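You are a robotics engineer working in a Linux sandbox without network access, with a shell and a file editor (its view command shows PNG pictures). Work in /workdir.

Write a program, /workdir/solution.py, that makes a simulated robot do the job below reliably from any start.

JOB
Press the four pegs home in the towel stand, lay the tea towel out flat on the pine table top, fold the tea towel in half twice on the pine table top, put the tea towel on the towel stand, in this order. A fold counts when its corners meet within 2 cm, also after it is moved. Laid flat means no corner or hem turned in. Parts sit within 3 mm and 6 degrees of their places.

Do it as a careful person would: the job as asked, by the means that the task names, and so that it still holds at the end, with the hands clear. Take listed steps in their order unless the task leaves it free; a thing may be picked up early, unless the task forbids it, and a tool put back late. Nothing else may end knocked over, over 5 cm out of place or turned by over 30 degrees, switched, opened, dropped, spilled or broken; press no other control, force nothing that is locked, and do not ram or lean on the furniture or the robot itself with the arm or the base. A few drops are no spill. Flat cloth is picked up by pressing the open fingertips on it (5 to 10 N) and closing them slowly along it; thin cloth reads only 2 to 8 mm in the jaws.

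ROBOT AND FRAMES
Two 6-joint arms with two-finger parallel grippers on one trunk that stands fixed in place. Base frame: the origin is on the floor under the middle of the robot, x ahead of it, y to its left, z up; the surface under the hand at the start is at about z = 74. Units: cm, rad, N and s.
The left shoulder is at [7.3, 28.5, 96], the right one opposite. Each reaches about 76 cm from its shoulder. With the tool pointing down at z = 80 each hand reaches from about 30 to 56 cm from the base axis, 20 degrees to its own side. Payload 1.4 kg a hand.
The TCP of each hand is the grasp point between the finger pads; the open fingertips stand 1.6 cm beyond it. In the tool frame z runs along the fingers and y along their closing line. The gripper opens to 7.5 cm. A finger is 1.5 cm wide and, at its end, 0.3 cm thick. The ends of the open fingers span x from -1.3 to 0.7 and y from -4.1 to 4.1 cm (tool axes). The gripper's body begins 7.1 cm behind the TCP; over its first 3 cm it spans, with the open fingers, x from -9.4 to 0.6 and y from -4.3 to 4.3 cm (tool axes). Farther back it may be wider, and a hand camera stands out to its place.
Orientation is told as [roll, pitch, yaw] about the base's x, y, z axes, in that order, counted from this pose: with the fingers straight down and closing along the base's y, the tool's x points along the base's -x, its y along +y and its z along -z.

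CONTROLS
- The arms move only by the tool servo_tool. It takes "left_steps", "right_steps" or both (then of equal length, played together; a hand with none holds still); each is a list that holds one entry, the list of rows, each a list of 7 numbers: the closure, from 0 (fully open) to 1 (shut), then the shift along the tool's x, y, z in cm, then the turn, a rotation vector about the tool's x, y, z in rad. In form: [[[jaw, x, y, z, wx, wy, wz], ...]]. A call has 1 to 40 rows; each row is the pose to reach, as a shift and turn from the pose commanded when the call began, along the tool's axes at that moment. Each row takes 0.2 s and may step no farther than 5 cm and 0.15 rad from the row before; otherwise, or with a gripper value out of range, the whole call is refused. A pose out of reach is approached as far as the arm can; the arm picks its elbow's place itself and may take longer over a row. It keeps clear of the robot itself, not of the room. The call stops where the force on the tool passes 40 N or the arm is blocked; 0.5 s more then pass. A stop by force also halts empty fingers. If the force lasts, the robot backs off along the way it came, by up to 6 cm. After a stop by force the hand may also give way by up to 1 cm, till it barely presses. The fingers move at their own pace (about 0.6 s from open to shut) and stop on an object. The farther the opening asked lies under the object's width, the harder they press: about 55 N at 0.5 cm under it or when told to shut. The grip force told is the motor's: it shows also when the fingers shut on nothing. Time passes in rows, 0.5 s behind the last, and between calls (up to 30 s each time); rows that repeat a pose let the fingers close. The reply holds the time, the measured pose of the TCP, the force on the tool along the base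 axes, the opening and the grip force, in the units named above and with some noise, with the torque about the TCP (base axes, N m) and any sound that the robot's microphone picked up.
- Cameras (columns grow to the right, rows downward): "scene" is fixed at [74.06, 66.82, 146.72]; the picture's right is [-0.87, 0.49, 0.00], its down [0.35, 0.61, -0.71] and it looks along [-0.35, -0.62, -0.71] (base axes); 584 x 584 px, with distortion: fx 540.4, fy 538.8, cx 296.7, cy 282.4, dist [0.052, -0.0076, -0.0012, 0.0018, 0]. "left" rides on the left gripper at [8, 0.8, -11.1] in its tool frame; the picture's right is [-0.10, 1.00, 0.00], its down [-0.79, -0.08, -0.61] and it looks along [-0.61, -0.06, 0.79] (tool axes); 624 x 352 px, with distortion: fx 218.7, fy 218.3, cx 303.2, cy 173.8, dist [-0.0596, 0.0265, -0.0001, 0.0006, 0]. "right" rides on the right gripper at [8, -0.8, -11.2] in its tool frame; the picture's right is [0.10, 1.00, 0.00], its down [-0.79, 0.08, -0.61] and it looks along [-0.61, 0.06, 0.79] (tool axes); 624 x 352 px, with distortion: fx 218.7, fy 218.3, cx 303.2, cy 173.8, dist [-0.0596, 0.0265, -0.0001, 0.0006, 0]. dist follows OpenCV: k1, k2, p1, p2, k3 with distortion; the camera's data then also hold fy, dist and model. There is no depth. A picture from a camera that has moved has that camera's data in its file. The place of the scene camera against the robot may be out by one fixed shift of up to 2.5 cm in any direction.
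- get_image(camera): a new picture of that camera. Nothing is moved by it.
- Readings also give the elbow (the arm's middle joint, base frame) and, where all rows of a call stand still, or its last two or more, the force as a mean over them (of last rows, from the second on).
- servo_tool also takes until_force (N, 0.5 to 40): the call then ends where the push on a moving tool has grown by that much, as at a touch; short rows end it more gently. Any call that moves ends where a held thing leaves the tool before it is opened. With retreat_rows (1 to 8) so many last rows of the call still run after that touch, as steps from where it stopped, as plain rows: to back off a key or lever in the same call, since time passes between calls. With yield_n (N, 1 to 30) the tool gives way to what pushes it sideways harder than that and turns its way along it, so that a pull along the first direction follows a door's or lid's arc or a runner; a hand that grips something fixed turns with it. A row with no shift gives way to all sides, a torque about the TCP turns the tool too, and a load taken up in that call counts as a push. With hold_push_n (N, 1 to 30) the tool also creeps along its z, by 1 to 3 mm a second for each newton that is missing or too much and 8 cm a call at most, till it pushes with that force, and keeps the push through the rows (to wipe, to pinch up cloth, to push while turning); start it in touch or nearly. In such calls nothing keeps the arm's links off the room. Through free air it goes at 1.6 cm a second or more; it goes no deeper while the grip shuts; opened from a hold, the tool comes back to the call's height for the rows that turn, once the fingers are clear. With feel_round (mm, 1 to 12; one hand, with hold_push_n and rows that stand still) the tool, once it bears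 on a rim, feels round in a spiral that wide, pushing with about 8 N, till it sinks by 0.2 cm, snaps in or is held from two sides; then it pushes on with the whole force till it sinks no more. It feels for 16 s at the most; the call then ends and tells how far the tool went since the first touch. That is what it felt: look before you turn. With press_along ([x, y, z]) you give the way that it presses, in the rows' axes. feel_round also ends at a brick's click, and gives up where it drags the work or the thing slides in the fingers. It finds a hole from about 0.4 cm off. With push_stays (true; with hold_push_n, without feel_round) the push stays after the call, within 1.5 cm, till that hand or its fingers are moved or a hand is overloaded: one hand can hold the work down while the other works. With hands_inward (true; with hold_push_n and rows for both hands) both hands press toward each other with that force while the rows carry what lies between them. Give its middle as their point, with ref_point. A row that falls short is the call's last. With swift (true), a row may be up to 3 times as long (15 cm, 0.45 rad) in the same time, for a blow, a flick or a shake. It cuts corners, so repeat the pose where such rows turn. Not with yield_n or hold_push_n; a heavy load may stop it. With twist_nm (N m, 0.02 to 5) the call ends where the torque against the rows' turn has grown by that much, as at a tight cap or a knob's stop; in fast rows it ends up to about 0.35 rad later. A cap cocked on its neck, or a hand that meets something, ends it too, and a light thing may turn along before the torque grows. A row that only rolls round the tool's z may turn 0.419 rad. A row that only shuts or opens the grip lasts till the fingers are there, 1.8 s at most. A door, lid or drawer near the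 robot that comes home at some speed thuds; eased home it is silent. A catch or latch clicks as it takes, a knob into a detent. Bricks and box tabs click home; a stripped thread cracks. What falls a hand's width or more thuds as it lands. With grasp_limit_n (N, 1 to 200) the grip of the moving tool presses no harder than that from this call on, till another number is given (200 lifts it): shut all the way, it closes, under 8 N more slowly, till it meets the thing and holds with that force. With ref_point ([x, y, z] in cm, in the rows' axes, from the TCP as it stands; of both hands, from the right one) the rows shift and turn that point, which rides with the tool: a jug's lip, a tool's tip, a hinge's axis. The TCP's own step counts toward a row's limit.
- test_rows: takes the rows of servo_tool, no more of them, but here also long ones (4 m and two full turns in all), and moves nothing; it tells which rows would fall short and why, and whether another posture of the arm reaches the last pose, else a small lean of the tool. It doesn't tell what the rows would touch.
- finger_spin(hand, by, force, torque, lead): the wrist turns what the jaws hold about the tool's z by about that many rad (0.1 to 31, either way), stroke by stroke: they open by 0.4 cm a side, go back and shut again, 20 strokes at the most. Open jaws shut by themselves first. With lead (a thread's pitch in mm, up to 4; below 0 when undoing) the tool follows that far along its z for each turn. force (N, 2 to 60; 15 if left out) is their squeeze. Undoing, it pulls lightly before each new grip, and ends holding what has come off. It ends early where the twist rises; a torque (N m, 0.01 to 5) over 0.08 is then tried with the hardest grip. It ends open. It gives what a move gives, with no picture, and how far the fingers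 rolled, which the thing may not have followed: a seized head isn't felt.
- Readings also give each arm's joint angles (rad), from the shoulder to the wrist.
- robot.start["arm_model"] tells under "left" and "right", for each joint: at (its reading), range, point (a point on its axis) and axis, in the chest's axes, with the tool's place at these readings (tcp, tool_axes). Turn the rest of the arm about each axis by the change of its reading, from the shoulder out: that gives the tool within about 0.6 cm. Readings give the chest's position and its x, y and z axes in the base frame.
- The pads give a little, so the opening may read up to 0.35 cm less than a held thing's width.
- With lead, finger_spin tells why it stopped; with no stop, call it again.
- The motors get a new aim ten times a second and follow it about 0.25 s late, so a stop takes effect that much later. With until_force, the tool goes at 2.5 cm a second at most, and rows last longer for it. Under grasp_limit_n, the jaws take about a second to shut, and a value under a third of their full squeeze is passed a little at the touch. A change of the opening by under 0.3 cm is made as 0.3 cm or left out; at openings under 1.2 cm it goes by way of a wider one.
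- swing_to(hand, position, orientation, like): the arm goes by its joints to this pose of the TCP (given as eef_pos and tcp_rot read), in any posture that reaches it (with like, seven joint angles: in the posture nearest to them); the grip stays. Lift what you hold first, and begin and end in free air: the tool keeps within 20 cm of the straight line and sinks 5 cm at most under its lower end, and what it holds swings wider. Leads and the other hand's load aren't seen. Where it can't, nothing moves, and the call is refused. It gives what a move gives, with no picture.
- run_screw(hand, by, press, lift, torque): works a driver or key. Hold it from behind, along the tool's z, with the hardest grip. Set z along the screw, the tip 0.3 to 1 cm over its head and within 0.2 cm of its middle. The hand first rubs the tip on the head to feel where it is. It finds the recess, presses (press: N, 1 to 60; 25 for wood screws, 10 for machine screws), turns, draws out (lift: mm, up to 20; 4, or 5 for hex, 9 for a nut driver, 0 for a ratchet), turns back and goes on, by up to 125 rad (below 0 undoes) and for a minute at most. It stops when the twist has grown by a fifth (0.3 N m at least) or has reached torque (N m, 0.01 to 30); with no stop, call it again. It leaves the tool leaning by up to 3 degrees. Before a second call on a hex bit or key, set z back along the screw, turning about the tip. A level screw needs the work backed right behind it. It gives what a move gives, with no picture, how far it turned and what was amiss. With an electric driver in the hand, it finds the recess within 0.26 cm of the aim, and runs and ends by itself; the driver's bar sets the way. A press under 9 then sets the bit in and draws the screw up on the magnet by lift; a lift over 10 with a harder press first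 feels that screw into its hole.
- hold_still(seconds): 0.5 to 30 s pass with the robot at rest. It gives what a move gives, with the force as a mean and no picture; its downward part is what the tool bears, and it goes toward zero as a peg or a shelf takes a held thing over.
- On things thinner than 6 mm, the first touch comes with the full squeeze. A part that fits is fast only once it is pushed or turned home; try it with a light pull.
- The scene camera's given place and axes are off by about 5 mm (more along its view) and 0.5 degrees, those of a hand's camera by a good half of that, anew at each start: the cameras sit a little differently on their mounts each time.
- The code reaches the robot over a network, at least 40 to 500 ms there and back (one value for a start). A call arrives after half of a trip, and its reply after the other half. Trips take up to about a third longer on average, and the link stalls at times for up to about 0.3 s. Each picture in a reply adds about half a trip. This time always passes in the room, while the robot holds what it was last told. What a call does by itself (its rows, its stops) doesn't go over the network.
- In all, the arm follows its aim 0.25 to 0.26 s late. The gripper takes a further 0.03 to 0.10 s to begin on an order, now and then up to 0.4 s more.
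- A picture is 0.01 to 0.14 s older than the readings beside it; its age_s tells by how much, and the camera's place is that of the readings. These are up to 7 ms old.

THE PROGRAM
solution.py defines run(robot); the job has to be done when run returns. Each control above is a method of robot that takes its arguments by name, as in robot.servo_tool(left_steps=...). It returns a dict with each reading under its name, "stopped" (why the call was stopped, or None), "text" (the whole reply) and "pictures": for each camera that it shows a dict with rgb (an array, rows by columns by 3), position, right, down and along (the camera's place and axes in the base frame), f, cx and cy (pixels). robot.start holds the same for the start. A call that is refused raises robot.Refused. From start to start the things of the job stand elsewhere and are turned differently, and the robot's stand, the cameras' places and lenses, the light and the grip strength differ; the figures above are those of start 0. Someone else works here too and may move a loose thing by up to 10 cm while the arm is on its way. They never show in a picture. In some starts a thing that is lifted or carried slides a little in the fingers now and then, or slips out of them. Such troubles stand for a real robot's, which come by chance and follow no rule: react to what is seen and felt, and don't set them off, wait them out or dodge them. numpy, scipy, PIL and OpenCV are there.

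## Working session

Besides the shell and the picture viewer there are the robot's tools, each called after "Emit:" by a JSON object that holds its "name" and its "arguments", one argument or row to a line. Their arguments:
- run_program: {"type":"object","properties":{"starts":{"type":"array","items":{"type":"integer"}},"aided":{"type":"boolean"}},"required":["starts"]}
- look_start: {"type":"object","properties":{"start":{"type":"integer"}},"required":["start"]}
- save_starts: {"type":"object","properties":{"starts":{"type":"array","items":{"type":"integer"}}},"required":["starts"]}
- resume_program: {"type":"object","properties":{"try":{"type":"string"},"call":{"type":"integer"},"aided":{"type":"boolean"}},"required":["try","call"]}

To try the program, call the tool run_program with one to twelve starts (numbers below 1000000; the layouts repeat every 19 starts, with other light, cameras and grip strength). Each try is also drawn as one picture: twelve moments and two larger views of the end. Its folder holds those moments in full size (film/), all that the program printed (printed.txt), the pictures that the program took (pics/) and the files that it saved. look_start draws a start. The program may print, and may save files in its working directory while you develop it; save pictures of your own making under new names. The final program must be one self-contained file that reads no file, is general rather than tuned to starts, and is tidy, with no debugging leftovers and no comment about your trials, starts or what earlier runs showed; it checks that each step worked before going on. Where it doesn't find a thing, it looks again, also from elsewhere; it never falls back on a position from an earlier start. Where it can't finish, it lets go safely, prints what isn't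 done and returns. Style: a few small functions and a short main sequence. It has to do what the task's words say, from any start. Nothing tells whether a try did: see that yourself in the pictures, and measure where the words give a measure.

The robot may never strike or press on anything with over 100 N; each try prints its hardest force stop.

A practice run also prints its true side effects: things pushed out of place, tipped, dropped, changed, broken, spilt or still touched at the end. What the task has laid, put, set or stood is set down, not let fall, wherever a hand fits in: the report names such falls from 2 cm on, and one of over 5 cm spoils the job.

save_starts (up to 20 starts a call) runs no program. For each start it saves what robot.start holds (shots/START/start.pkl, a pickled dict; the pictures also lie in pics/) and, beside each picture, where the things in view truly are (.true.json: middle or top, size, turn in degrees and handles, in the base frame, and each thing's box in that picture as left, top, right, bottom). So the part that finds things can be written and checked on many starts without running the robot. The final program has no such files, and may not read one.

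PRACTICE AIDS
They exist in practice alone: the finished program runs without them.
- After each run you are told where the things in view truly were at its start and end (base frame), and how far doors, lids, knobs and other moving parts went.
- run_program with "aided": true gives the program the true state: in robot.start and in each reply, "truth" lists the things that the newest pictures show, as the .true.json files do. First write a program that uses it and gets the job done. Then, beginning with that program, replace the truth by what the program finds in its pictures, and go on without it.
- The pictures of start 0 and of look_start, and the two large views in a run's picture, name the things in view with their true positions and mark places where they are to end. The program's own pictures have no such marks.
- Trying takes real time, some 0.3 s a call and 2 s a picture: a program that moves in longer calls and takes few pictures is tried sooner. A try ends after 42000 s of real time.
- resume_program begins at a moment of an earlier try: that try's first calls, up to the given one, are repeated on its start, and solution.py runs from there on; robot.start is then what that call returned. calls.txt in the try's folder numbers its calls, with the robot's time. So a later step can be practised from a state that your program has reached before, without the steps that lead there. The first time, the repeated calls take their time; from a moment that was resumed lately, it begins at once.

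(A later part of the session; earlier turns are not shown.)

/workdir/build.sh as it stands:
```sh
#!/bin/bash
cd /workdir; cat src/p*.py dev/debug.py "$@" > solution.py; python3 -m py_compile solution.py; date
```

```bash
cd /workdir; cat dev/mk.py; cat dev/x_f3.py; cat dev/final.py; wc -l src/*
```

```text
# mk.py RUN_start "experiment file": build a resume experiment with that try's calibration
import sys,re,subprocess
log=open(f'/workdir/runs/{sys.argv[1]}/log.txt').read(); m=re.findall(r'calibration (\[.*?\]) (\[\[.*?\]\]) (\[.*?\])',log)[-1]
lib=open('/workdir/dev/clib.py').read(); lib=lib[lib.index('def resumed'):lib.index('    return cell')+16]
body=open(sys.argv[2]).read() if sys.argv[2].endswith('.py') else 'def experiment(robot):\n    cell = resumed(robot)\n    '+sys.argv[2]+'\n'
open('/workdir/dev/var.py','w').write(f'\n\nCAL = {{0: ({", ".join(m)})}}\n'+lib.replace('start=None','start=0')+'\n'+'\n'.join(sys.argv[3:])+'\n'+body)
subprocess.run(['/workdir/build.sh','dev/spy.py','dev/var.py'])
def experiment(robot):
    cell = resumed(robot); left, right = cell.left, cell.right
    left.jaw = right.jaw = 1.0
    span, aim, pull = S0['span'], at(S0['aim'], TABLE), 29.5
    held = partial(ends_held, cell, span + 0.9, aim)
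    for arm, pose in held(-7.5, 34).items(): log('resync', arm.pose()[0] - pose[0]); arm.command = arm.as_read(*pose)
    _tog(held(-7.5, 25), held(0.5, 24), held(9.5, 20, 0.5), held(17.5, 13, 0.8), held(pull - 4, 7, 0.8), held(pull, 5, 0.8), *(held(pull - d, h, k) for d, h, k in V['back']), step=2)
    spot = np.array([29.5, -7.5, TABLE])
    corner = find_corner(right.look(), spot, 31, 11); end = find_corner(left.look(), spot + 0.8 * UP + 19 * way(76), -59, 11)
    course = heading(end - corner) - 90; u, w = way(course), way(course + 90); c0 = np.array(peek()['own_corners'])[1:3].mean(0)
    tip = corner + at(S0['depth'], 0) + V.get('tip', 1.2) * way(0) - 0.6 * w
    turns = {left: lean(course - 35, 25) @ hand(course + 55), right: lean(0, 34) @ hand(90)}; shift = np.zeros(3)
    def places(ahead, height, lead=1.5, inn=0, lower=0):
        p = at(tip + shift, TABLE + height) + ahead * u
        return {left: p + (span - inn) * w - lead * u - lower * UP, right: p}
    def poses(*a): return {arm: arm.placed(p, turns[arm], margins=[2.3, 1.0]) for arm, p in places(*a).items()}
    _tog(*(poses(*p) for p in V['path']), step=1.5)
    seen = find_corner(right.look(), corner, course + 45, 3.5); shift = shift if seen is None else seen - corner
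    c1 = np.array(peek()['own_corners'])[1:3].mean(0)
    *last, fin = V.get('last', ((0.5, 1.7), (0, 1.8)))
    DBG['lay'] = 2; _tl('close')
    together(*(poses(*p) for p in last), step=1.5)
    settle(places(*fin), steps=5)
    let_go(right, left); DBG['lay'] = 0
    def offs():
        T = peek(); c = np.array(T['own_corners']); b = c[1:3].mean(0); q = rel(c[[0, 3]].mean(0), b, course); rim = rel(T['corners'], b, course)[:, :2]
        return 'top %4.1f %4.1f sp %.1f crease %.1f %.1f' % (q[0], q[1], spread(c), rim[(rim @ [1, -1]).argmax(), 0], rim[(rim @ [1, 1]).argmax(), 0]), b
    a, c2 = offs(); _pat(left, corner, course + 45, course - 45); b, _ = offs()
    p = corner + 19 * w + 2 * u + 9 * UP; left.move(left.placed(p + 3 * way(course - 45), lean(course - 45, -10) @ hand(course - 45), margins=[1.0]), jaw=0.3); v = left.look()
    s = np.linspace(5, -5, 200); g = at(corner + 19 * w + 2 * u, TABLE + 0.4) + s[:, None, None] * u + s[None, :, None] * w; px = v.project(g).astype(np.float32)
    im = cv2.remap(v.rgb, px[..., 0], px[..., 1], cv2.INTER_CUBIC); im = np.clip(im + 1.5 * (im - cv2.GaussianBlur(im, (0, 0), 8)), 0, 255).astype(np.uint8)
    cv2.imwrite('crease.png', im[..., ::-1]); print(V['name'], 'course %.0f' % course, 'drag %.1f %.1f' % ((c1 - c0) @ u, (c2 - c1) @ u), a, '| ironed', b)
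import glob,re,ast,py_compile
s=''.join(open(f).read() for f in sorted(glob.glob('/workdir/src/p*.py')))
s=''.join(l for l in s.splitlines(True) if not l.lstrip().startswith('log('))
open('/workdir/view/final.py','w').write(s); t=ast.parse(s)
for i,l in enumerate(s.splitlines(),1):
    if len(l)>120: print('long',i,len(l),l.strip()[:60])
names=[n.id for n in ast.walk(t) if isinstance(n,ast.Name) and isinstance(n.ctx,ast.Load)]+[n.attr for n in ast.walk(t) if isinstance(n,ast.Attribute) and isinstance(n.ctx,ast.Load)]
for n in ast.walk(t):
    if isinstance(n,ast.FunctionDef):
        if n.name not in names and n.name not in('run','__init__'): print('unused def',n.name)
        loads={m.id for m in ast.walk(n) if isinstance(m,ast.Name) and isinstance(m.ctx,ast.Load)}
        st={m.id for m in ast.walk(n) if isinstance(m,ast.Name) and isinstance(m.ctx,ast.Store)}|{a.arg for a in n.args.args}|{m.name for m in ast.walk(n) if isinstance(m,ast.ExceptHandler) and m.name}
        if st-loads-{'_','self'}: print('unused in',n.name,st-loads-{'_','self'})
        if n.end_lineno-n.lineno>=24: print('big',n.name,n.end_lineno-n.lineno+1)
for n in t.body:
    if isinstance(n,ast.Assign):
        for m in ast.walk(n):
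            if isinstance(m,ast.Name) and isinstance(m.ctx,ast.Store) and m.id not in names: print('unused const',m.id)
print(len(s.splitlines()),'lines',[w for w in ('log(','note(','truth','pegs_near','open(') if w in s])
   93 src/p1_base.py
  106 src/p2_view.py
  159 src/p3_find.py
  108 src/p4_cloth.py
  224 src/p5_arm.py
   91 src/p6_cell.py
  237 src/p7_pegs.py
  555 src/p8_towel.py
   51 src/p9_main.py
 1624 total
```

```bash
cd /workdir; cat dev/spy.py; sed -n '/def resumed/,/return cell/p' dev/clib.py; cat build.sh; cat dev/debug.py; cat src/p5_arm.py
```

```text
# ---- cloth diagnostics
import json
OUT = open('data.jsonl', 'w')
def rec(kind, **k):
    print(json.dumps(dict(kind=kind, n=DBG['n'], c=DBG['calls']) | {a: (np.round(b, 2).tolist() if isinstance(b, (np.ndarray, float, list)) else b) for a, b in k.items()}), file=OUT, flush=True)
def towel():
    T = truth('tea towel'); return T[0] if T else None
def rel(c, o, t): return (np.array(c) - o) @ np.array([way(t), way(t + 90), UP]).T
def spread(c): return norm(c[:, None] - c).max()
def peek():
    DBG['cell'].scene(); T = towel()
    if T is None: DBG['cell'].left.look(); T = towel()
    return T
def wrap(name, after):
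    f = globals()[name]
    def g(*a, **k):
        r = f(*a, **k)
        try: after(r, *a, **k)
        except Exception: log('spy failed', name, traceback.format_exc().splitlines()[-1])
        return r
    globals()[name] = g
_init = Cell.__init__
def _keep(self, robot): _init(self, robot); DBG['cell'] = self
Cell.__init__ = _keep
def _corner(r, view, guess, inward, spread=4):
    T = towel(); c = np.array(T['own_corners']); near = [i for i in range(4) if norm(c[i] - guess) < 8]; P = c[near] if near else np.array(T['corners'])[[norm(np.array(T['corners']) - guess).argmin()]]
    rec('corner', which=''.join('ABCD'[i] for i in near) or 'K', inward=round(float(inward)), found=None if r is None else r[:2], true=rel(P, at(guess if r is None else r, 74), inward))
wrap('find_corner', _corner)
def _held(kind, arms):
    T = peek(); c = np.array(T['own_corners'])
    for a in arms:
        a.look(); q = (c - a.tip()) @ a.pose()[1]; rec(kind, side=a.side, w=a.width(), jaws=q[norm(q) < 7], **DBG['before'])
wrap('pinch', lambda r, arm, *a: _held('pinch', [arm]))
_scoop = scoop
def scoop(arm, lip, overhang, inward, side):
    c = np.array((towel() or peek())['own_corners']); q = rel(c, lip, inward)
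    try:
        r = _scoop(arm, lip, overhang, inward, side)
    finally:
        DBG['before'] = dict(at=q[norm(q) < 6], lean=round(float(np.degrees(np.arccos(-arm.goal()[1][2, 2]))))); _held('face', [arm])
    rec('reach', r=rel(r, lip, inward)[:2]); return r
_pat = iron_corner
def iron_corner(arm, corner, inward, facing):
    c0 = np.array(peek()['own_corners']); _pat(arm, corner, inward, facing); arm.look(); T = towel() or peek(); c = np.array(T['own_corners'])
    if T['lies_open'] > 0.8: rec('iron0', z0=float(c0[0, 2] - 74), z=c[:, 2] - 74)
    elif norm(c[0] - c[1]) > 15: rec('iron1', AD=rel(c[0], c[3], inward + 45), BC=rel(c[1], c[2], inward + 45), top=T['top_z'] - 74, rimz=np.array(T['corners'])[:, 2] - 74)
    else: rec('iron2', at=rel(c, c[2], inward), w0=float(spread(c0)), w1=float(spread(c)), top=T['top_z'] - 74)
def _laid(r, cell, tips, course, *a):
    T = peek(); c = np.array(T['own_corners'])
    if norm(c[0] - c[1]) > 15: rec('fold1', AD=rel(c[0], c[3], course), BC=rel(c[1], c[2], course), D=c[3] - [0, 0, 74], course=float(course))
    else: rec('fold2', miss=rel(c, c[1:3].mean(0), course), worst=float(spread(c)), S=c[1:3].mean(0) - [0, 0, 74], course=float(course), rim=np.array(T['corners'])[:, :2])
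wrap('lay_onto', _laid)
def _flat(r, corners, area, slack):
    T = peek(); c = np.array(T['own_corners']); rec('flat', ok=bool(r), seen=norm(corners - np.roll(corners, -1, 0)), area=area / 1360, open=T['lies_open'], top=T['top_z'] - 74, sides=norm(c - np.roll(c, -1, 0)), z=c[:, 2] - 74)
wrap('lies_flat', _flat)
wrap('find_tray', lambda r, view: rec('tray', off=None if r is None else r.mean(0) - truth('peg tray')[0]['centre']))
def _end(r, cell, *a):
    T = peek(); c = np.array(T['own_corners']); rec('end', miss=rel(c, c.mean(0), cell.stand[2]), worst=float(spread(c)), centre=np.array(T['centre']) - at(cell.stand, BOARD), open=T['lies_open'])
wrap('put_on_stand', _end)
_close = close_slowly
def close_slowly(arm, pose):
    arm.look(); T = towel() or peek(); c = np.array(T['own_corners']); R = arm.pose()[1]; q = rel(c, arm.tip(), heading(-R[:, 0]))
    DBG['before'] = dict(at=q[norm(q) < 5], roll=round(float(np.degrees(np.arcsin(R[2, 1]))), 1), tilt=round(float(np.degrees(np.arcsin(R[2, 0])))), open=arm.width())
    _close(arm, pose)
_let = let_go
def let_go(*arms):
    for a in arms:
        a.look(); T = towel() or peek(); c = np.array(T['own_corners']); R = a.pose()[1]; t = heading(R[:, 2]); near = [i for i in range(4) if norm(c[i] - a.tip()) < 6]
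        rec('release', side=a.side, which=''.join('ABCD'[i] for i in near), jaws=((c - a.tip()) @ R)[near], at=rel(c[near], at(a.tip(), 74), t), h=float(a.tip()[2] - 74), miss=rel(a.tip(), DBG.get('tips', {}).get(a, a.tip()), t), t=round(float(t)), lean=round(float(np.degrees(np.arccos(-R[2, 2])))))
    _let(*arms); c2 = np.array(peek()['own_corners']); rec('flop', moved=c2 - c)
_draw = draw
def draw(vectors, *a):
    c0 = np.array(peek()['own_corners']); _draw(vectors, *a); c = np.array(peek()['own_corners']); t = truth('peg tray')
    rec('slide', asked=[v[:2].tolist() for v in vectors.values()], went=c - c0, tray=t and t[0]['centre'][:2])
_settle = settle
def settle(tips, *a, **k): DBG['tips'] = tips; _settle(tips, *a, **k)
def _ironed(r, *a):
    T = peek(); c = np.array(T['own_corners']); t = DBG['cell'].open_corner[1] + 45; rec('iron1', AD=rel(c[0], c[3], t), BC=rel(c[1], c[2], t), top=T['top_z'] - 74)
wrap('fold_once', _ironed)

# timeline of the lay-downs
def _tl(tag):
    T = peek(); c = DBG['cell']; rec('tl', tag=tag, fold=DBG['lay'], P=np.array(T['own_corners']) - [0, 0, 74], L=c.left.tip() - [0, 0, 74], R=c.right.tip() - [0, 0, 74], Lg=c.left.goal()[0] - c.left.pose()[0], Rg=c.right.goal()[0] - c.right.pose()[0])
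_lay2, _tog = lay_onto, together
def together(*a, **k):
    _tog(*a, **k)
    if DBG.get('lay') and not DBG.get('insettle'): _tl('move')
_settle2 = settle
def settle(*a, **k):
    DBG['insettle'] = 1
    try: _settle2(*a, **k)
    finally: DBG['insettle'] = 0
    if DBG.get('lay'): _tl('settled')
_mw = Arm.make_way
def _mw2(self):
    _mw(self)
    if DBG.get('lay'): _tl('away_' + self.side)
Arm.make_way = _mw2
def lay_onto(cell, tips, course, path, corner=None):
    DBG['lay'] = 1 if corner is None else 2
    try:
        rec('tl0', fold=DBG['lay'], course=float(course), Lt=tips[cell.left][0][:2], Rt=tips[cell.right][0][:2], corner=None if corner is None else corner[:2]); _tl('begin')
        _lay2(cell, tips, course, path, corner)
    finally: DBG['lay'] = 0
def resumed(robot, start=None):
    robot.start = dict(robot.start, **{'chest position': [0, 0, 96.0], 'arm_model': {h: {'point': [[6.0, y, -4.09]]} for h, y in (('left', 30.), ('right', -30.))}})
    cell = Cell(robot); pic = robot.get_image(camera='scene')['pictures']['scene']; eye = np.array(pic['position'])
    if start is None:
        c = truth('towel stand')[0]['centre']; start = min(CAL, key=lambda s: norm(np.array(CAL[s][0][:2]) - c[:2]))
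    stand, tw, shift = CAL[start]; tw = np.radians(tw)
    cell.stand, cell.scene_error = np.array(stand), (motion(eye, tw[0]), np.array(shift)); cell.left.twist, cell.right.twist = tw[1:]
    for arm in (cell.left, cell.right):
        arm.jaw = float(arm.width() < 0.8) or 1 - arm.width() / 7.5
        arm.command = arm.reading()
    return cell
#!/bin/bash
cd /workdir; cat src/p*.py dev/debug.py "$@" > solution.py; python3 -m py_compile solution.py; date


# ---- dev wrapper
import pickle, time, traceback
np.set_printoptions(precision=2, suppress=True, linewidth=200)
DBG = dict(n=0, clock=0, truth=None, fits=[], views=[], calls=0)
LOG = open('log.txt', 'w')
def truth(name):
    return [t for t in DBG['truth'] or [] if t['name'] == name and 'centre' in t]
def log(*a):
    print(f"{DBG['clock']:6.1f} c{DBG['calls']} p{DBG['n']}", *[round(float(x), 2) if isinstance(x, (float, np.floating)) else (x.round(2).tolist() if isinstance(x, np.ndarray) else x) for x in a], file=LOG, flush=True)
def note(view, outline, merit, x):
    DBG['fits'].append((DBG['n'], view.project(outline), float(merit), np.array(x)))
_fit = fit
def fit(view, outline, *a, **k):
    r = _fit(view, outline, *a, **k); note(view, outline(r[0][None])[0], r[1], r[0]); return r
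class Spy:
    def __init__(s, robot): s.r = robot; s.start = robot.start; s.Refused = robot.Refused; DBG['truth'] = robot.start.get('truth')
    def __getattr__(s, name):
        def f(**kw):
            r = getattr(s.r, name)(**kw); DBG['clock'] = r.get('clock', DBG['clock']); DBG['calls'] += 1
            if name == 'get_image': DBG['truth'] = r.get('truth')
            w = [r.get(h + '_gripper_width') for h in ('left', 'right')]; o = DBG.get('w', w); DBG['w'] = [b if a is None else a for a, b in zip(w, o)]
            if any(a is not None and b is not None and 0.05 < b < 0.9 and a < 0.9 and abs(a - b) > 0.025 for a, b in zip(w, o)): log('  width', o, w, r.get('left_finger_force'), r.get('right_finger_force'))
            if r.get('heard') or r.get('stopped'): log('  !!', name, r.get('heard'), r.get('stopped'))
            for k in r:
                if 'out of reach' in k: log('  !!', k, r[k])
            return r
        return f
def _spy_view(f):
    def g(self, *a, **k):
        v = f(self, *a, **k); DBG['n'] += 1
        d = dict(v.__dict__); d['rgb'] = v.rgb.astype(np.uint8); d['truth'] = DBG['truth']; d['clock'] = DBG['clock']
        if isinstance(self, Arm): d['pose'] = self.pose(); d['width'] = self.width(); d['q'] = self.state[self.side + '_joint angles']; d['read'] = self.reading()
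        pickle.dump(d, open(f"v{DBG['n']:03d}_{getattr(self, 'side', 'scene')}.pkl", 'wb'))
        return v
    return g
Arm.look = _spy_view(Arm.look); Cell.scene = _spy_view(Cell.scene)
_run = run
def run(robot):
    t = time.time()
    try:
        (experiment if 'experiment' in globals() else _run)(Spy(robot))
    except Exception:
        log(traceback.format_exc()); print(traceback.format_exc().splitlines()[-1][:150])
    pickle.dump(DBG['fits'], open('fits.pk', 'wb')); print('real s', int(time.time() - t))
def pegs_near(arm):
    P = truth('pine peg')
    if not P: return ''
    p, R = arm.pose(); t = min(P, key=lambda t: norm(t['centre'] - p)); c = np.array(t['centre']); S = truth('towel stand'); d = ''
    if S:
        H = square([*S[0]['centre'][:2], S[0]['yaw']], HOLE_HALF, BOARD); d = H[norm(H - c).argmin()] - c; d = d[:2].round(2).tolist() if norm(d[:2]) < 3 else ''
    return f"[true {t['centre']} tilt {t['tilt']} inhand {(R.T @ (c - p)).round(1).tolist()} tohole {d}]"


# ---------------------------------------------------------------- the arms

FULL_STRETCH = 51.45  # from shoulder to wrist
STIFFNESS = 1900.0, 7800.0, 7800.0  # of wrist, elbow and shoulder, in N cm per rad
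GEAR_PLAY = 0.6  # sideways, at the fingertips


class Arm:
    """One arm. A pose is a pair of the TCP's place and the tool's axes, corrected for the wrist's measured twist."""

    def __init__(self, robot, side):
        self.robot, self.side, self.state = robot, side, robot.start
        self.root = at(robot.start["arm_model"][side]["point"][0], robot.start["chest position"][2])
        self.twist, self.jaw = np.zeros(3), float(self.width() < 7)
        self.command, self.adrift, self.sounds = self.reading(), False, ""
        self.view = None  # the hand camera's last picture
        self.peg = None  # the held peg's foot in the tool's axes, and the tool's axes that stand it upright
        self.pressed = None  # the pose in which the fingertips press on the cloth

    def width(self):
        return self.state[self.side + "_gripper_width"]

    def reading(self):
        turn = Rotation.from_euler("xyz", self.state[self.side + "_tcp_rot"]).as_matrix() @ DOWN
        return np.array(self.state[self.side + "_eef_pos"], float), turn

    def joints(self, point, turn):
        """For a pose: the places of shoulder, wrist and hub, and the axes of the two joints between the last two."""
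        hub = point - 16.55 * turn[:, 2] - 4.4 * turn[:, 0]
        out = unit(at(hub - self.root, 0))
        across = np.cross(UP, out)
        down = unit(turn[:, 2] - across * (turn[:, 2] @ across))
        return self.root + 2 * out, hub - 7.4 * down, hub, across, np.cross(across, down)

    def spare_reach(self, point, turn):
        shoulder, wrist = self.joints(*self.as_read(point, turn))[:2]
        return FULL_STRETCH - norm(wrist - shoulder)

    def reaches(self, point, turn, margin=1.5):
        """Whether the pose leaves this margin of reach and keeps the wrist's joints within their ranges."""
        point, turn = self.as_read(point, turn)
        shoulder, wrist, hub, across, back = self.joints(point, turn)
        span, out = min(norm(wrist - shoulder), 51.5), np.cross(across, UP)
        forearm = np.arctan2((wrist - shoulder)[2], (wrist - shoulder) @ out) - np.arccos((span - 62 / span) / 50.4)
        pitch = np.arctan2((hub - wrist) @ out, (wrist - hub)[2])
        return span < FULL_STRETCH - margin and forearm - pitch < 0.17 and back @ turn[:, 0] > np.cos(2.0)

    def error(self, point, turn, twist):
        """What takes a pose as read to the true one if the wrist's joints are off by twist.

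        The readings are right in place, though not in angle, for fingers that point straight down ahead."""
        def bend(point, turn):
            _, wrist, hub, across, back = self.joints(point, turn)
            return motion(wrist, twist[1] * across) @ motion(hub, twist[0] * back + twist[2] * turn[:, 2])

        ahead, error = self.root + [35, 0, -15], bend(point, turn)
        error[:3, 3] += ahead - moved(bend(ahead, DOWN), ahead, DOWN)[0]
        return error

    def as_true(self, point, turn):
        return moved(self.error(point, turn, self.twist), point, turn)

    def as_read(self, point, turn):
        pose = point, turn
        for _ in range(2):
            pose = moved(np.linalg.inv(self.error(*pose, self.twist)), point, turn)
        return pose

    def pose(self):
        return self.as_true(*self.reading())

    def tip(self):
        point, turn = self.pose()
        return point + FINGER * turn[:, 2]

    def goal(self):
        return self.as_true(*self.command)

    def outward(self, point, tilt):
        """The pose at point whose fingers lean away from the shoulder by tilt."""
        facing = heading(np.asarray(point) - self.root)
        return np.array(point, float), lean(facing, tilt) @ hand(facing)

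    def least_tilt(self, point, least):
        return next((tilt for tilt in range(least, 60, 2)
                     if self.reaches(*self.outward(point, tilt), np.interp(tilt, [30, 40], [2.6, 1.5]))), 60)

    def placed(self, tip, turn, towards=None, margins=(2.5, 1.0)):
        """The pose with the fingertips at tip, turned so but leaning as much as the reach asks for."""
        towards = heading(tip - self.root) if towards is None else towards
        for margin, tilt in itertools.product(margins, sorted(range(-30, 70, 2), key=abs)):
            if self.reaches(*tip_at(tip, lean(towards, tilt) @ turn), margin):
                return tip_at(tip, lean(towards, tilt) @ turn)
        return tip_at(tip, turn)

    def can_take(self, *poses):
        """Whether the arm gets through these poses without meeting the robot."""
        rows = copy.copy(self).rows(poses, [])
        return "would fall short" not in self.robot.test_rows(**{self.side + "_steps": rows})["text"]

    def pressing(self, point, turn, force):
        """The pose to command so that the soft joints press straight down with force at this pose."""
        shoulder, wrist = self.joints(point, turn)[:2]
        pose = point, turn
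        for pivot, stiffness in zip((wrist, self.state[self.side + "_elbow"], shoulder), STIFFNESS):
            pose = moved(motion(pivot, np.cross(point - pivot, -force * UP) / stiffness), *pose)
        return pose

    def rows(self, poses, jaws):
        """The servo rows for these poses, the last of which becomes the commanded one."""
        (origin, axes), rows = self.command, []
        for k, pose in enumerate(poses):
            point, turn = self.command = self.as_read(*pose)
            self.jaw = jaws[k] if k < len(jaws) else self.jaw
            rows.append([self.jaw, *(axes.T @ (point - origin)), *rotvec(axes.T @ turn)])
        return [rows]

    def move(self, *poses, **options):
        move({self: poses}, **options)

    def grip(self, jaw):
        self.move(self.goal(), jaw=jaw)

    def shift(self, vector, **options):
        point, turn = self.goal()
        self.move((point + vector, turn), **options)

    def anchor(self):
        """In free air: makes the commanded pose known again after a call that was cut short."""
        if self.adrift:
            point, turn = self.command
            with contextlib.suppress(self.robot.Refused):
                self.state = self.robot.swing_to(
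                    hand=self.side, position=list(point), like=self.state[self.side + "_joint angles"],
                    orientation=list(Rotation.from_matrix(turn @ DOWN).as_euler("xyz")))
                self.adrift = False

    def make_way(self):
        """Goes out to its side, so that the other arm can work in the middle."""
        self.move(self.outward(at([32, 1.3 * self.root[1]], 96), 5))
        self.anchor()

    def gripper_parts(self, point, turn):
        """The corners of the gripper's body and fingers at this pose."""
        parts = [itertools.product((-9, -0.2), (-5.3, 5.3), (-7, -10))]
        for side in (-1, 1):
            inner = side * self.width() / 2
            parts.append([*itertools.product((-1.3, 0.8), (inner, inner + side * 0.4), [1.8]),
                          *itertools.product((-4, 0.8), (inner, inner + side * 2.6), [-6]),
                          *itertools.product((-9, 0.5), (inner - side * 2, inner + side * 2.6), [-7.5])])
        return [point + np.array(list(part)) @ turn.T for part in parts]

    def hide_in(self, view):
        """Marks what the gripper, its camera and the wrist cover in another camera's view."""
        point, turn = self.pose()
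        wrist = np.array(list(itertools.product((-9, 11), (-4, 4), (-10, -22))))
        for part in *self.gripper_parts(point, turn), point + wrist @ turn.T:
            view.hide(part)

    def look(self):
        """A picture from the hand at rest, with the gripper hidden in it."""
        self.state = self.robot.hold_still(seconds=0.5)
        view = View(self.robot.get_image(camera=self.side)["pictures"][self.side])
        for part in self.gripper_parts(*self.reading()):
            view.hide(part)
        self.view = view.corrected(self.error(*self.reading(), self.twist))
        return self.view


def play(paths, jaws=None, **options):
    """Runs one row for each pose of each arm's path, with the jaws listed for it. Gives the rows left, and why."""
    count = max(map(len, paths.values()))
    for first in range(0, count, 40):
        steps = {arm.side + "_steps": arm.rows(path[first:first + 40], (jaws or {}).get(arm, [])[first:])
                 for arm, path in paths.items()}
        reply = next(iter(paths)).robot.servo_tool(**steps, **options)
        for arm in paths:
            arm.state = reply
            arm.sounds += reply.get("heard") or ""
        why = reply["stopped"] or " ".join(f"{key}: {reply[key]}" for key in reply if "out of reach" in key)
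        if why:
            row = re.search(r"row (\d+)", why)
            done = first + int(row[1] if row else 1)
            for arm, path in paths.items():
                short = re.search(arm.side + r" hand out of reach.*?short by ([\d.]+)", why)
                cut_short = reply["stopped"] or short and float(short[1]) > 0.3
                arm.command, arm.adrift = arm.reading() if cut_short else arm.as_read(*path[:done][-1]), True
            return max(count - done, 1), why
    return 0, None


def move(stations, jaw=None, step=4.0, rest=1, patience=3):
    """Takes the arms together through their lists of poses, in straight lines; goes on after a harmless stop."""
    paths = {arm: [arm.goal()] for arm in stations}
    for poses in zip(*stations.values()):
        legs = [(path[-1], pose) for path, pose in zip(paths.values(), poses)]
        count = 1 + int(max(max(norm(b[0] - a[0]) / step, norm(rotvec(a[1].T @ b[1])) / 0.13) for a, b in legs))
        for path, leg in zip(paths.values(), legs):
            path += [between(*leg, (i + 1) / count) for i in range(count)]
    left, why = play({arm: path[1:] + path[-1:] * rest for arm, path in paths.items()},
                     None if jaw is None else {arm: [jaw] for arm in paths})
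    if why and max(norm(arm.goal()[0] - path[-1][0]) for arm, path in paths.items()) + 2 * ("reach" not in why) > 1:
        patience -= 1 if "reach" in why or "left the tool" in why else 2
        if patience < 0:
            raise Trouble(f"a move was cut short ({why})")
        move({arm: path[-max(left - rest, 1):] for arm, path in paths.items()}, None, step + 0.1, rest, patience)


def together(*stations, **options):
    """Moves the arms through stations that each give a pose for every arm."""
    move({arm: [station[arm] for station in stations] for arm in stations[0]}, **options)


def settle(tips, axes=(1, 1, 1), steps=4):
    """Pushes the commands on until the fingertips, which the joints' friction holds back, are at their places."""
    for _ in range(steps):
        misses = {arm: (tip - arm.tip()) * axes for arm, tip in tips.items()}
        poses = {arm: (arm.goal()[0] + miss * min(1, 0.8 / norm(miss)), arm.goal()[1])
                 for arm, miss in misses.items() if norm(miss) > 0.25}
        poses = {arm: pose for arm, pose in poses.items() if arm.spare_reach(*pose) > 0.4}
        if poses:
            together(poses)
```

```bash
cd /workdir; cat dev/ft4.py; python3 dev/ft4.py 175 2>&1 | tail -60; sed -n 383,452p runs/175_start379/calls.txt | cut -c1-110
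```

```text
# all trail/roll looks of fold 1
import sys; ARG=sys.argv[1:]; sys.argv=['',323]
import io,contextlib
with contextlib.redirect_stdout(io.StringIO()): exec(open('/workdir/dev/st5.py').read())
END={int(n):F(q) for n,l,q in R}
exec(open('/workdir/dev/replay.py').read())
np.set_printoptions(precision=1,sign=' ',floatmode='fixed')
from multiprocessing import Pool
def one(d):
    r=d.split('/')[-1]; R=Replay(r); F=R.files; side=''.join(f.split('_')[-1][0] for f in F); N=[int(f.split('/')[-1][:3]) for f in F]
    m=list(re.finditer('((lr)+)sr',side))
    if not m: return r
    m=m[-1]; out=f'{r[-3:]} {END.get(int(r[-3:]))} twR {np.degrees(R.cell.right.twist)}'
    for i in range(m.start(1),m.end(1),2):
        R.w=0.2; v=R.view(F[i]); D=find_corner(v,np.array([30,-7,74.]),25,7); tL=R.arm.tip()
        if D is None: continue
        v=R.view(F[i+1]); C=find_corner(v,D+34*way(-20),115,7); tR=R.arm.tip()
        if C is None: continue
        c=heading(C-D)+90; M=np.array([way(c),way(c+90),UP]); out+=f'\n     {N[i]} c {c:.1f} D {D[:2]} len {norm(C-D):.1f} L {M@(tL-D)} R {M@(tR-C)}'
    return out
cv2.setNumThreads(1)
with Pool(2) as p: print('\n'.join(p.map(one,[d for r in ARG for d in sorted(glob.glob(f'/workdir/runs/{r}_start*'))],1)))
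371 [ 0.1 -0.5  0.6 -0.3 -0.1  0.3] twR [ 1.3  1.1 -2.4]
     437 c 70.2 D [30.2 -7.7] len 33.9 L [12.7 -2.3 11.6] R [ 13.0   3.3  12.0]
     442 c 70.0 D [30.4 -7.7] len 33.7 L [14.5 -3.2 11.7] R [ 12.9   2.3  11.7]
372 [-0.2  0.6  1.3 -0.1 -0.4  0.7] twR [-0.6  6.2 -2.8]
     445 c 65.1 D [29.7 -6.8] len 34.3 L [13.1 -1.7 11.6] R [ 15.9   4.3  11.8]
     451 c 68.6 D [29.1 -7.8] len 34.4 L [13.6 -2.0 11.6] R [ 16.3   4.1  11.8]
     456 c 67.3 D [29.2 -7.5] len 34.2 L [14.8 -3.1 11.5] R [ 13.4   2.6  11.5]
373 [ 0.2 -1.0  0.5 -0.5  0.4 -0.3] twR [ 1.0  2.6 -1.2]
     471 c 71.2 D [31.4 -7.1] len 33.7 L [12.6 -1.5 11.8] R [ 12.2   3.7  11.9]
     478 c 66.4 D [29.1 -7.1] len 33.9 L [12.8 -1.3 11.6] R [ 14.3   3.9  11.3]
     483 c 65.6 D [29.1 -7.1] len 33.8 L [14.9 -2.9 11.5] R [ 13.4   2.4  11.4]
374 [ 0.1 -0.2  0.6 -0.1 -0.0 -0.2] twR [ 0.2 -0.5 -1.3]
     686 c 66.8 D [30.4 -6.0] len 33.6 L [12.1 -1.7 11.5] R [ 13.8   3.6  11.8]
     691 c 66.1 D [30.5 -5.9] len 33.5 L [14.7 -2.8 11.6] R [ 13.1   2.4  11.5]
375 [ 0.3 -1.1  0.2  0.1  0.2 -0.7] twR [ 1.9  1.2  1.5]
     480 c 77.3 D [33.1 -8.2] len 34.0 L [12.9 -0.7 11.5] R [  9.6   5.1  11.5]
     486 c 70.7 D [29.3 -7.5] len 33.9 L [12.8 -1.2 11.5] R [ 10.0   4.5  11.8]
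     491 c 67.4 D [29.9 -6.7] len 33.9 L [14.0 -2.3 11.6] R [ 13.7   3.3  11.3]
     496 c 64.0 D [30.4 -5.7] len 33.8 L [13.9 -2.4 11.6] R [ 13.6   3.2  11.4]
     502 c 61.2 D [30.9 -5.0] len 33.8 L [14.2 -2.5 11.6] R [ 13.5   3.1  11.6]
175_start376
377 [ 0.4  0.8  0.4  1.6  0.0 -0.0] twR [ 0.2 -1.8 -3.5]
     428 c 73.0 D [32.7 -6.7] len 34.5 L [11.9 -0.7 11.6] R [ 10.5   5.4  11.6]
     434 c 71.1 D [30.0 -7.7] len 34.4 L [12.3 -1.0 11.6] R [ 10.7   5.1  11.5]
     439 c 67.4 D [30.7 -6.6] len 34.3 L [13.7 -2.1 11.6] R [ 13.7   3.7  11.7]
     445 c 63.7 D [31.3 -5.6] len 34.3 L [13.8 -2.2 11.6] R [ 13.7   3.6  11.5]
     450 c 59.6 D [32.1 -4.4] len 34.2 L [13.6 -2.2 11.7] R [ 13.6   3.6  11.4]
378 [ 0.4 -1.5  0.1 -0.1  0.1 -0.3] twR [ 0.1  3.7 -1.4]
     443 c 75.0 D [32.2 -7.1] len 34.2 L [12.1 -1.6 11.7] R [  9.9   4.4  11.7]
     449 c 70.4 D [29.9 -8.7] len 33.5 L [13.5 -1.2 11.6] R [ 11.4   4.1  11.6]
     454 c 67.4 D [30.4 -7.8] len 33.4 L [14.0 -2.2 11.7] R [ 13.5   2.8  11.6]
     459 c 64.0 D [30.9 -7.0] len 33.2 L [14.0 -2.1 11.7] R [ 13.5   2.8  11.8]
     465 c 61.5 D [31.4 -6.3] len 33.2 L [14.2 -2.1 11.7] R [ 13.5   2.6  11.9]
379 [ 0.7  0.5 -0.2  2.1  0.7 -1.0] twR [ 1.0 -0.2 -6.8]
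     446 c 71.8 D [32.1 -6.6] len 34.3 L [11.7 -0.9 11.6] R [ 11.3   4.9  11.7]
     453 c 70.0 D [29.4 -8.0] len 34.3 L [12.8 -0.8 11.5] R [ 12.2   4.8  11.4]
     458 c 66.4 D [30.0 -7.1] len 34.1 L [14.0 -2.3 11.5] R [ 13.8   3.2  11.7]
     463 c 64.0 D [30.4 -6.5] len 34.1 L [14.3 -2.5 11.6] R [ 13.6   3.0  11.7]
     468 c 61.3 D [30.7 -5.9] len 34.1 L [14.4 -2.6 11.5] R [ 13.9   3.0  11.9]
380 [ 0.1 -0.2  0.4 -0.2  0.0  0.0] twR [ 0.4  0.0 -2.4]
     458 c 70.6 D [ 30.2 -11.5] len 33.7 L [14.9 -1.8 11.6] R [ 15.0   3.5  11.2]
     463 c 68.8 D [ 30.5 -10.9] len 33.7 L [14.3 -2.6 11.6] R [ 13.4   2.7  11.6]
381 [ 0.0 -0.7  0.2 -0.2 -1.1 -0.7] twR [ 2.4 -0.1 -0.1]
     433 c 68.8 D [30.8 -6.6] len 34.0 L [12.2 -1.3 11.6] R [ 13.0   4.4  11.7]
     438 c 67.2 D [31.2 -6.2] len 33.9 L [14.4 -2.7 11.6] R [ 13.4   2.7  11.7]
382 [ 0.6 -1.0  0.2 -0.4  0.4 -1.1] twR [ 1.9 -1.2 -5.6]
     428 c 68.0 D [31.6 -6.6] len 33.2 L [12.1 -0.8 11.7] R [ 13.3   4.0  11.6]
     435 c 69.2 D [29.3 -8.1] len 33.2 L [13.1 -1.0 11.7] R [ 14.4   4.0  11.3]
     440 c 67.3 D [29.7 -7.7] len 33.0 L [14.4 -2.2 11.7] R [ 13.4   2.2  11.9]
     445 c 65.8 D [29.9 -7.4] len 32.9 L [14.5 -2.2 11.8] R [ 13.3   2.2  11.9]
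383 556.8 s servo_tool
384 558.0 s hold_still
385 558.1 s get_image
386 558.4 s test_rows
387 558.5 s test_rows
388 558.7 s test_rows
389 561.6 s servo_tool
390 562.6 s servo_tool
391 563.7 s servo_tool
392 564.8 s servo_tool
393 565.9 s servo_tool
394 566.9 s servo_tool
395 568.0 s servo_tool
396 569.0 s servo_tool
397 570.1 s servo_tool
398 572.0 s servo_tool
399 573.0 s servo_tool
400 574.5 s servo_tool
401 578.6 s servo_tool
402 582.1 s servo_tool
403 588.7 s servo_tool
404 589.9 s hold_still
405 590.0 s get_image
406 591.3 s hold_still
407 591.5 s get_image
408 596.3 s servo_tool
409 602.7 s servo_tool
410 603.9 s hold_still
411 604.0 s get_image
412 605.4 s hold_still
413 605.5 s get_image
414 609.1 s servo_tool
415 610.3 s hold_still
416 610.4 s get_image
417 611.7 s hold_still
418 611.9 s get_image
419 615.5 s servo_tool
420 616.7 s hold_still
421 616.8 s get_image
422 618.1 s hold_still
423 618.2 s get_image
424 621.6 s servo_tool
425 622.8 s hold_still
426 623.0 s get_image
427 624.2 s hold_still
428 624.4 s get_image
429 628.2 s servo_tool
430 629.2 s servo_tool
431 630.3 s servo_tool
432 631.4 s servo_tool
433 632.4 s servo_tool
434 633.5 s servo_tool
435 634.6 s servo_tool
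436 635.8 s servo_tool
437 638.3 s servo_tool
438 641.0 s servo_tool
439 643.5 s servo_tool
440 647.0 s servo_tool
441 652.0 s servo_tool
442 653.9 s servo_tool
443 655.8 s servo_tool
444 657.4 s servo_tool
445 659.1 s servo_tool
446 661.0 s servo_tool
447 662.6 s servo_tool
448 664.4 s servo_tool
449 666.2 s servo_tool
450 670.9 s servo_tool
451 671.0 s get_image
452 675.1 s servo_tool
```

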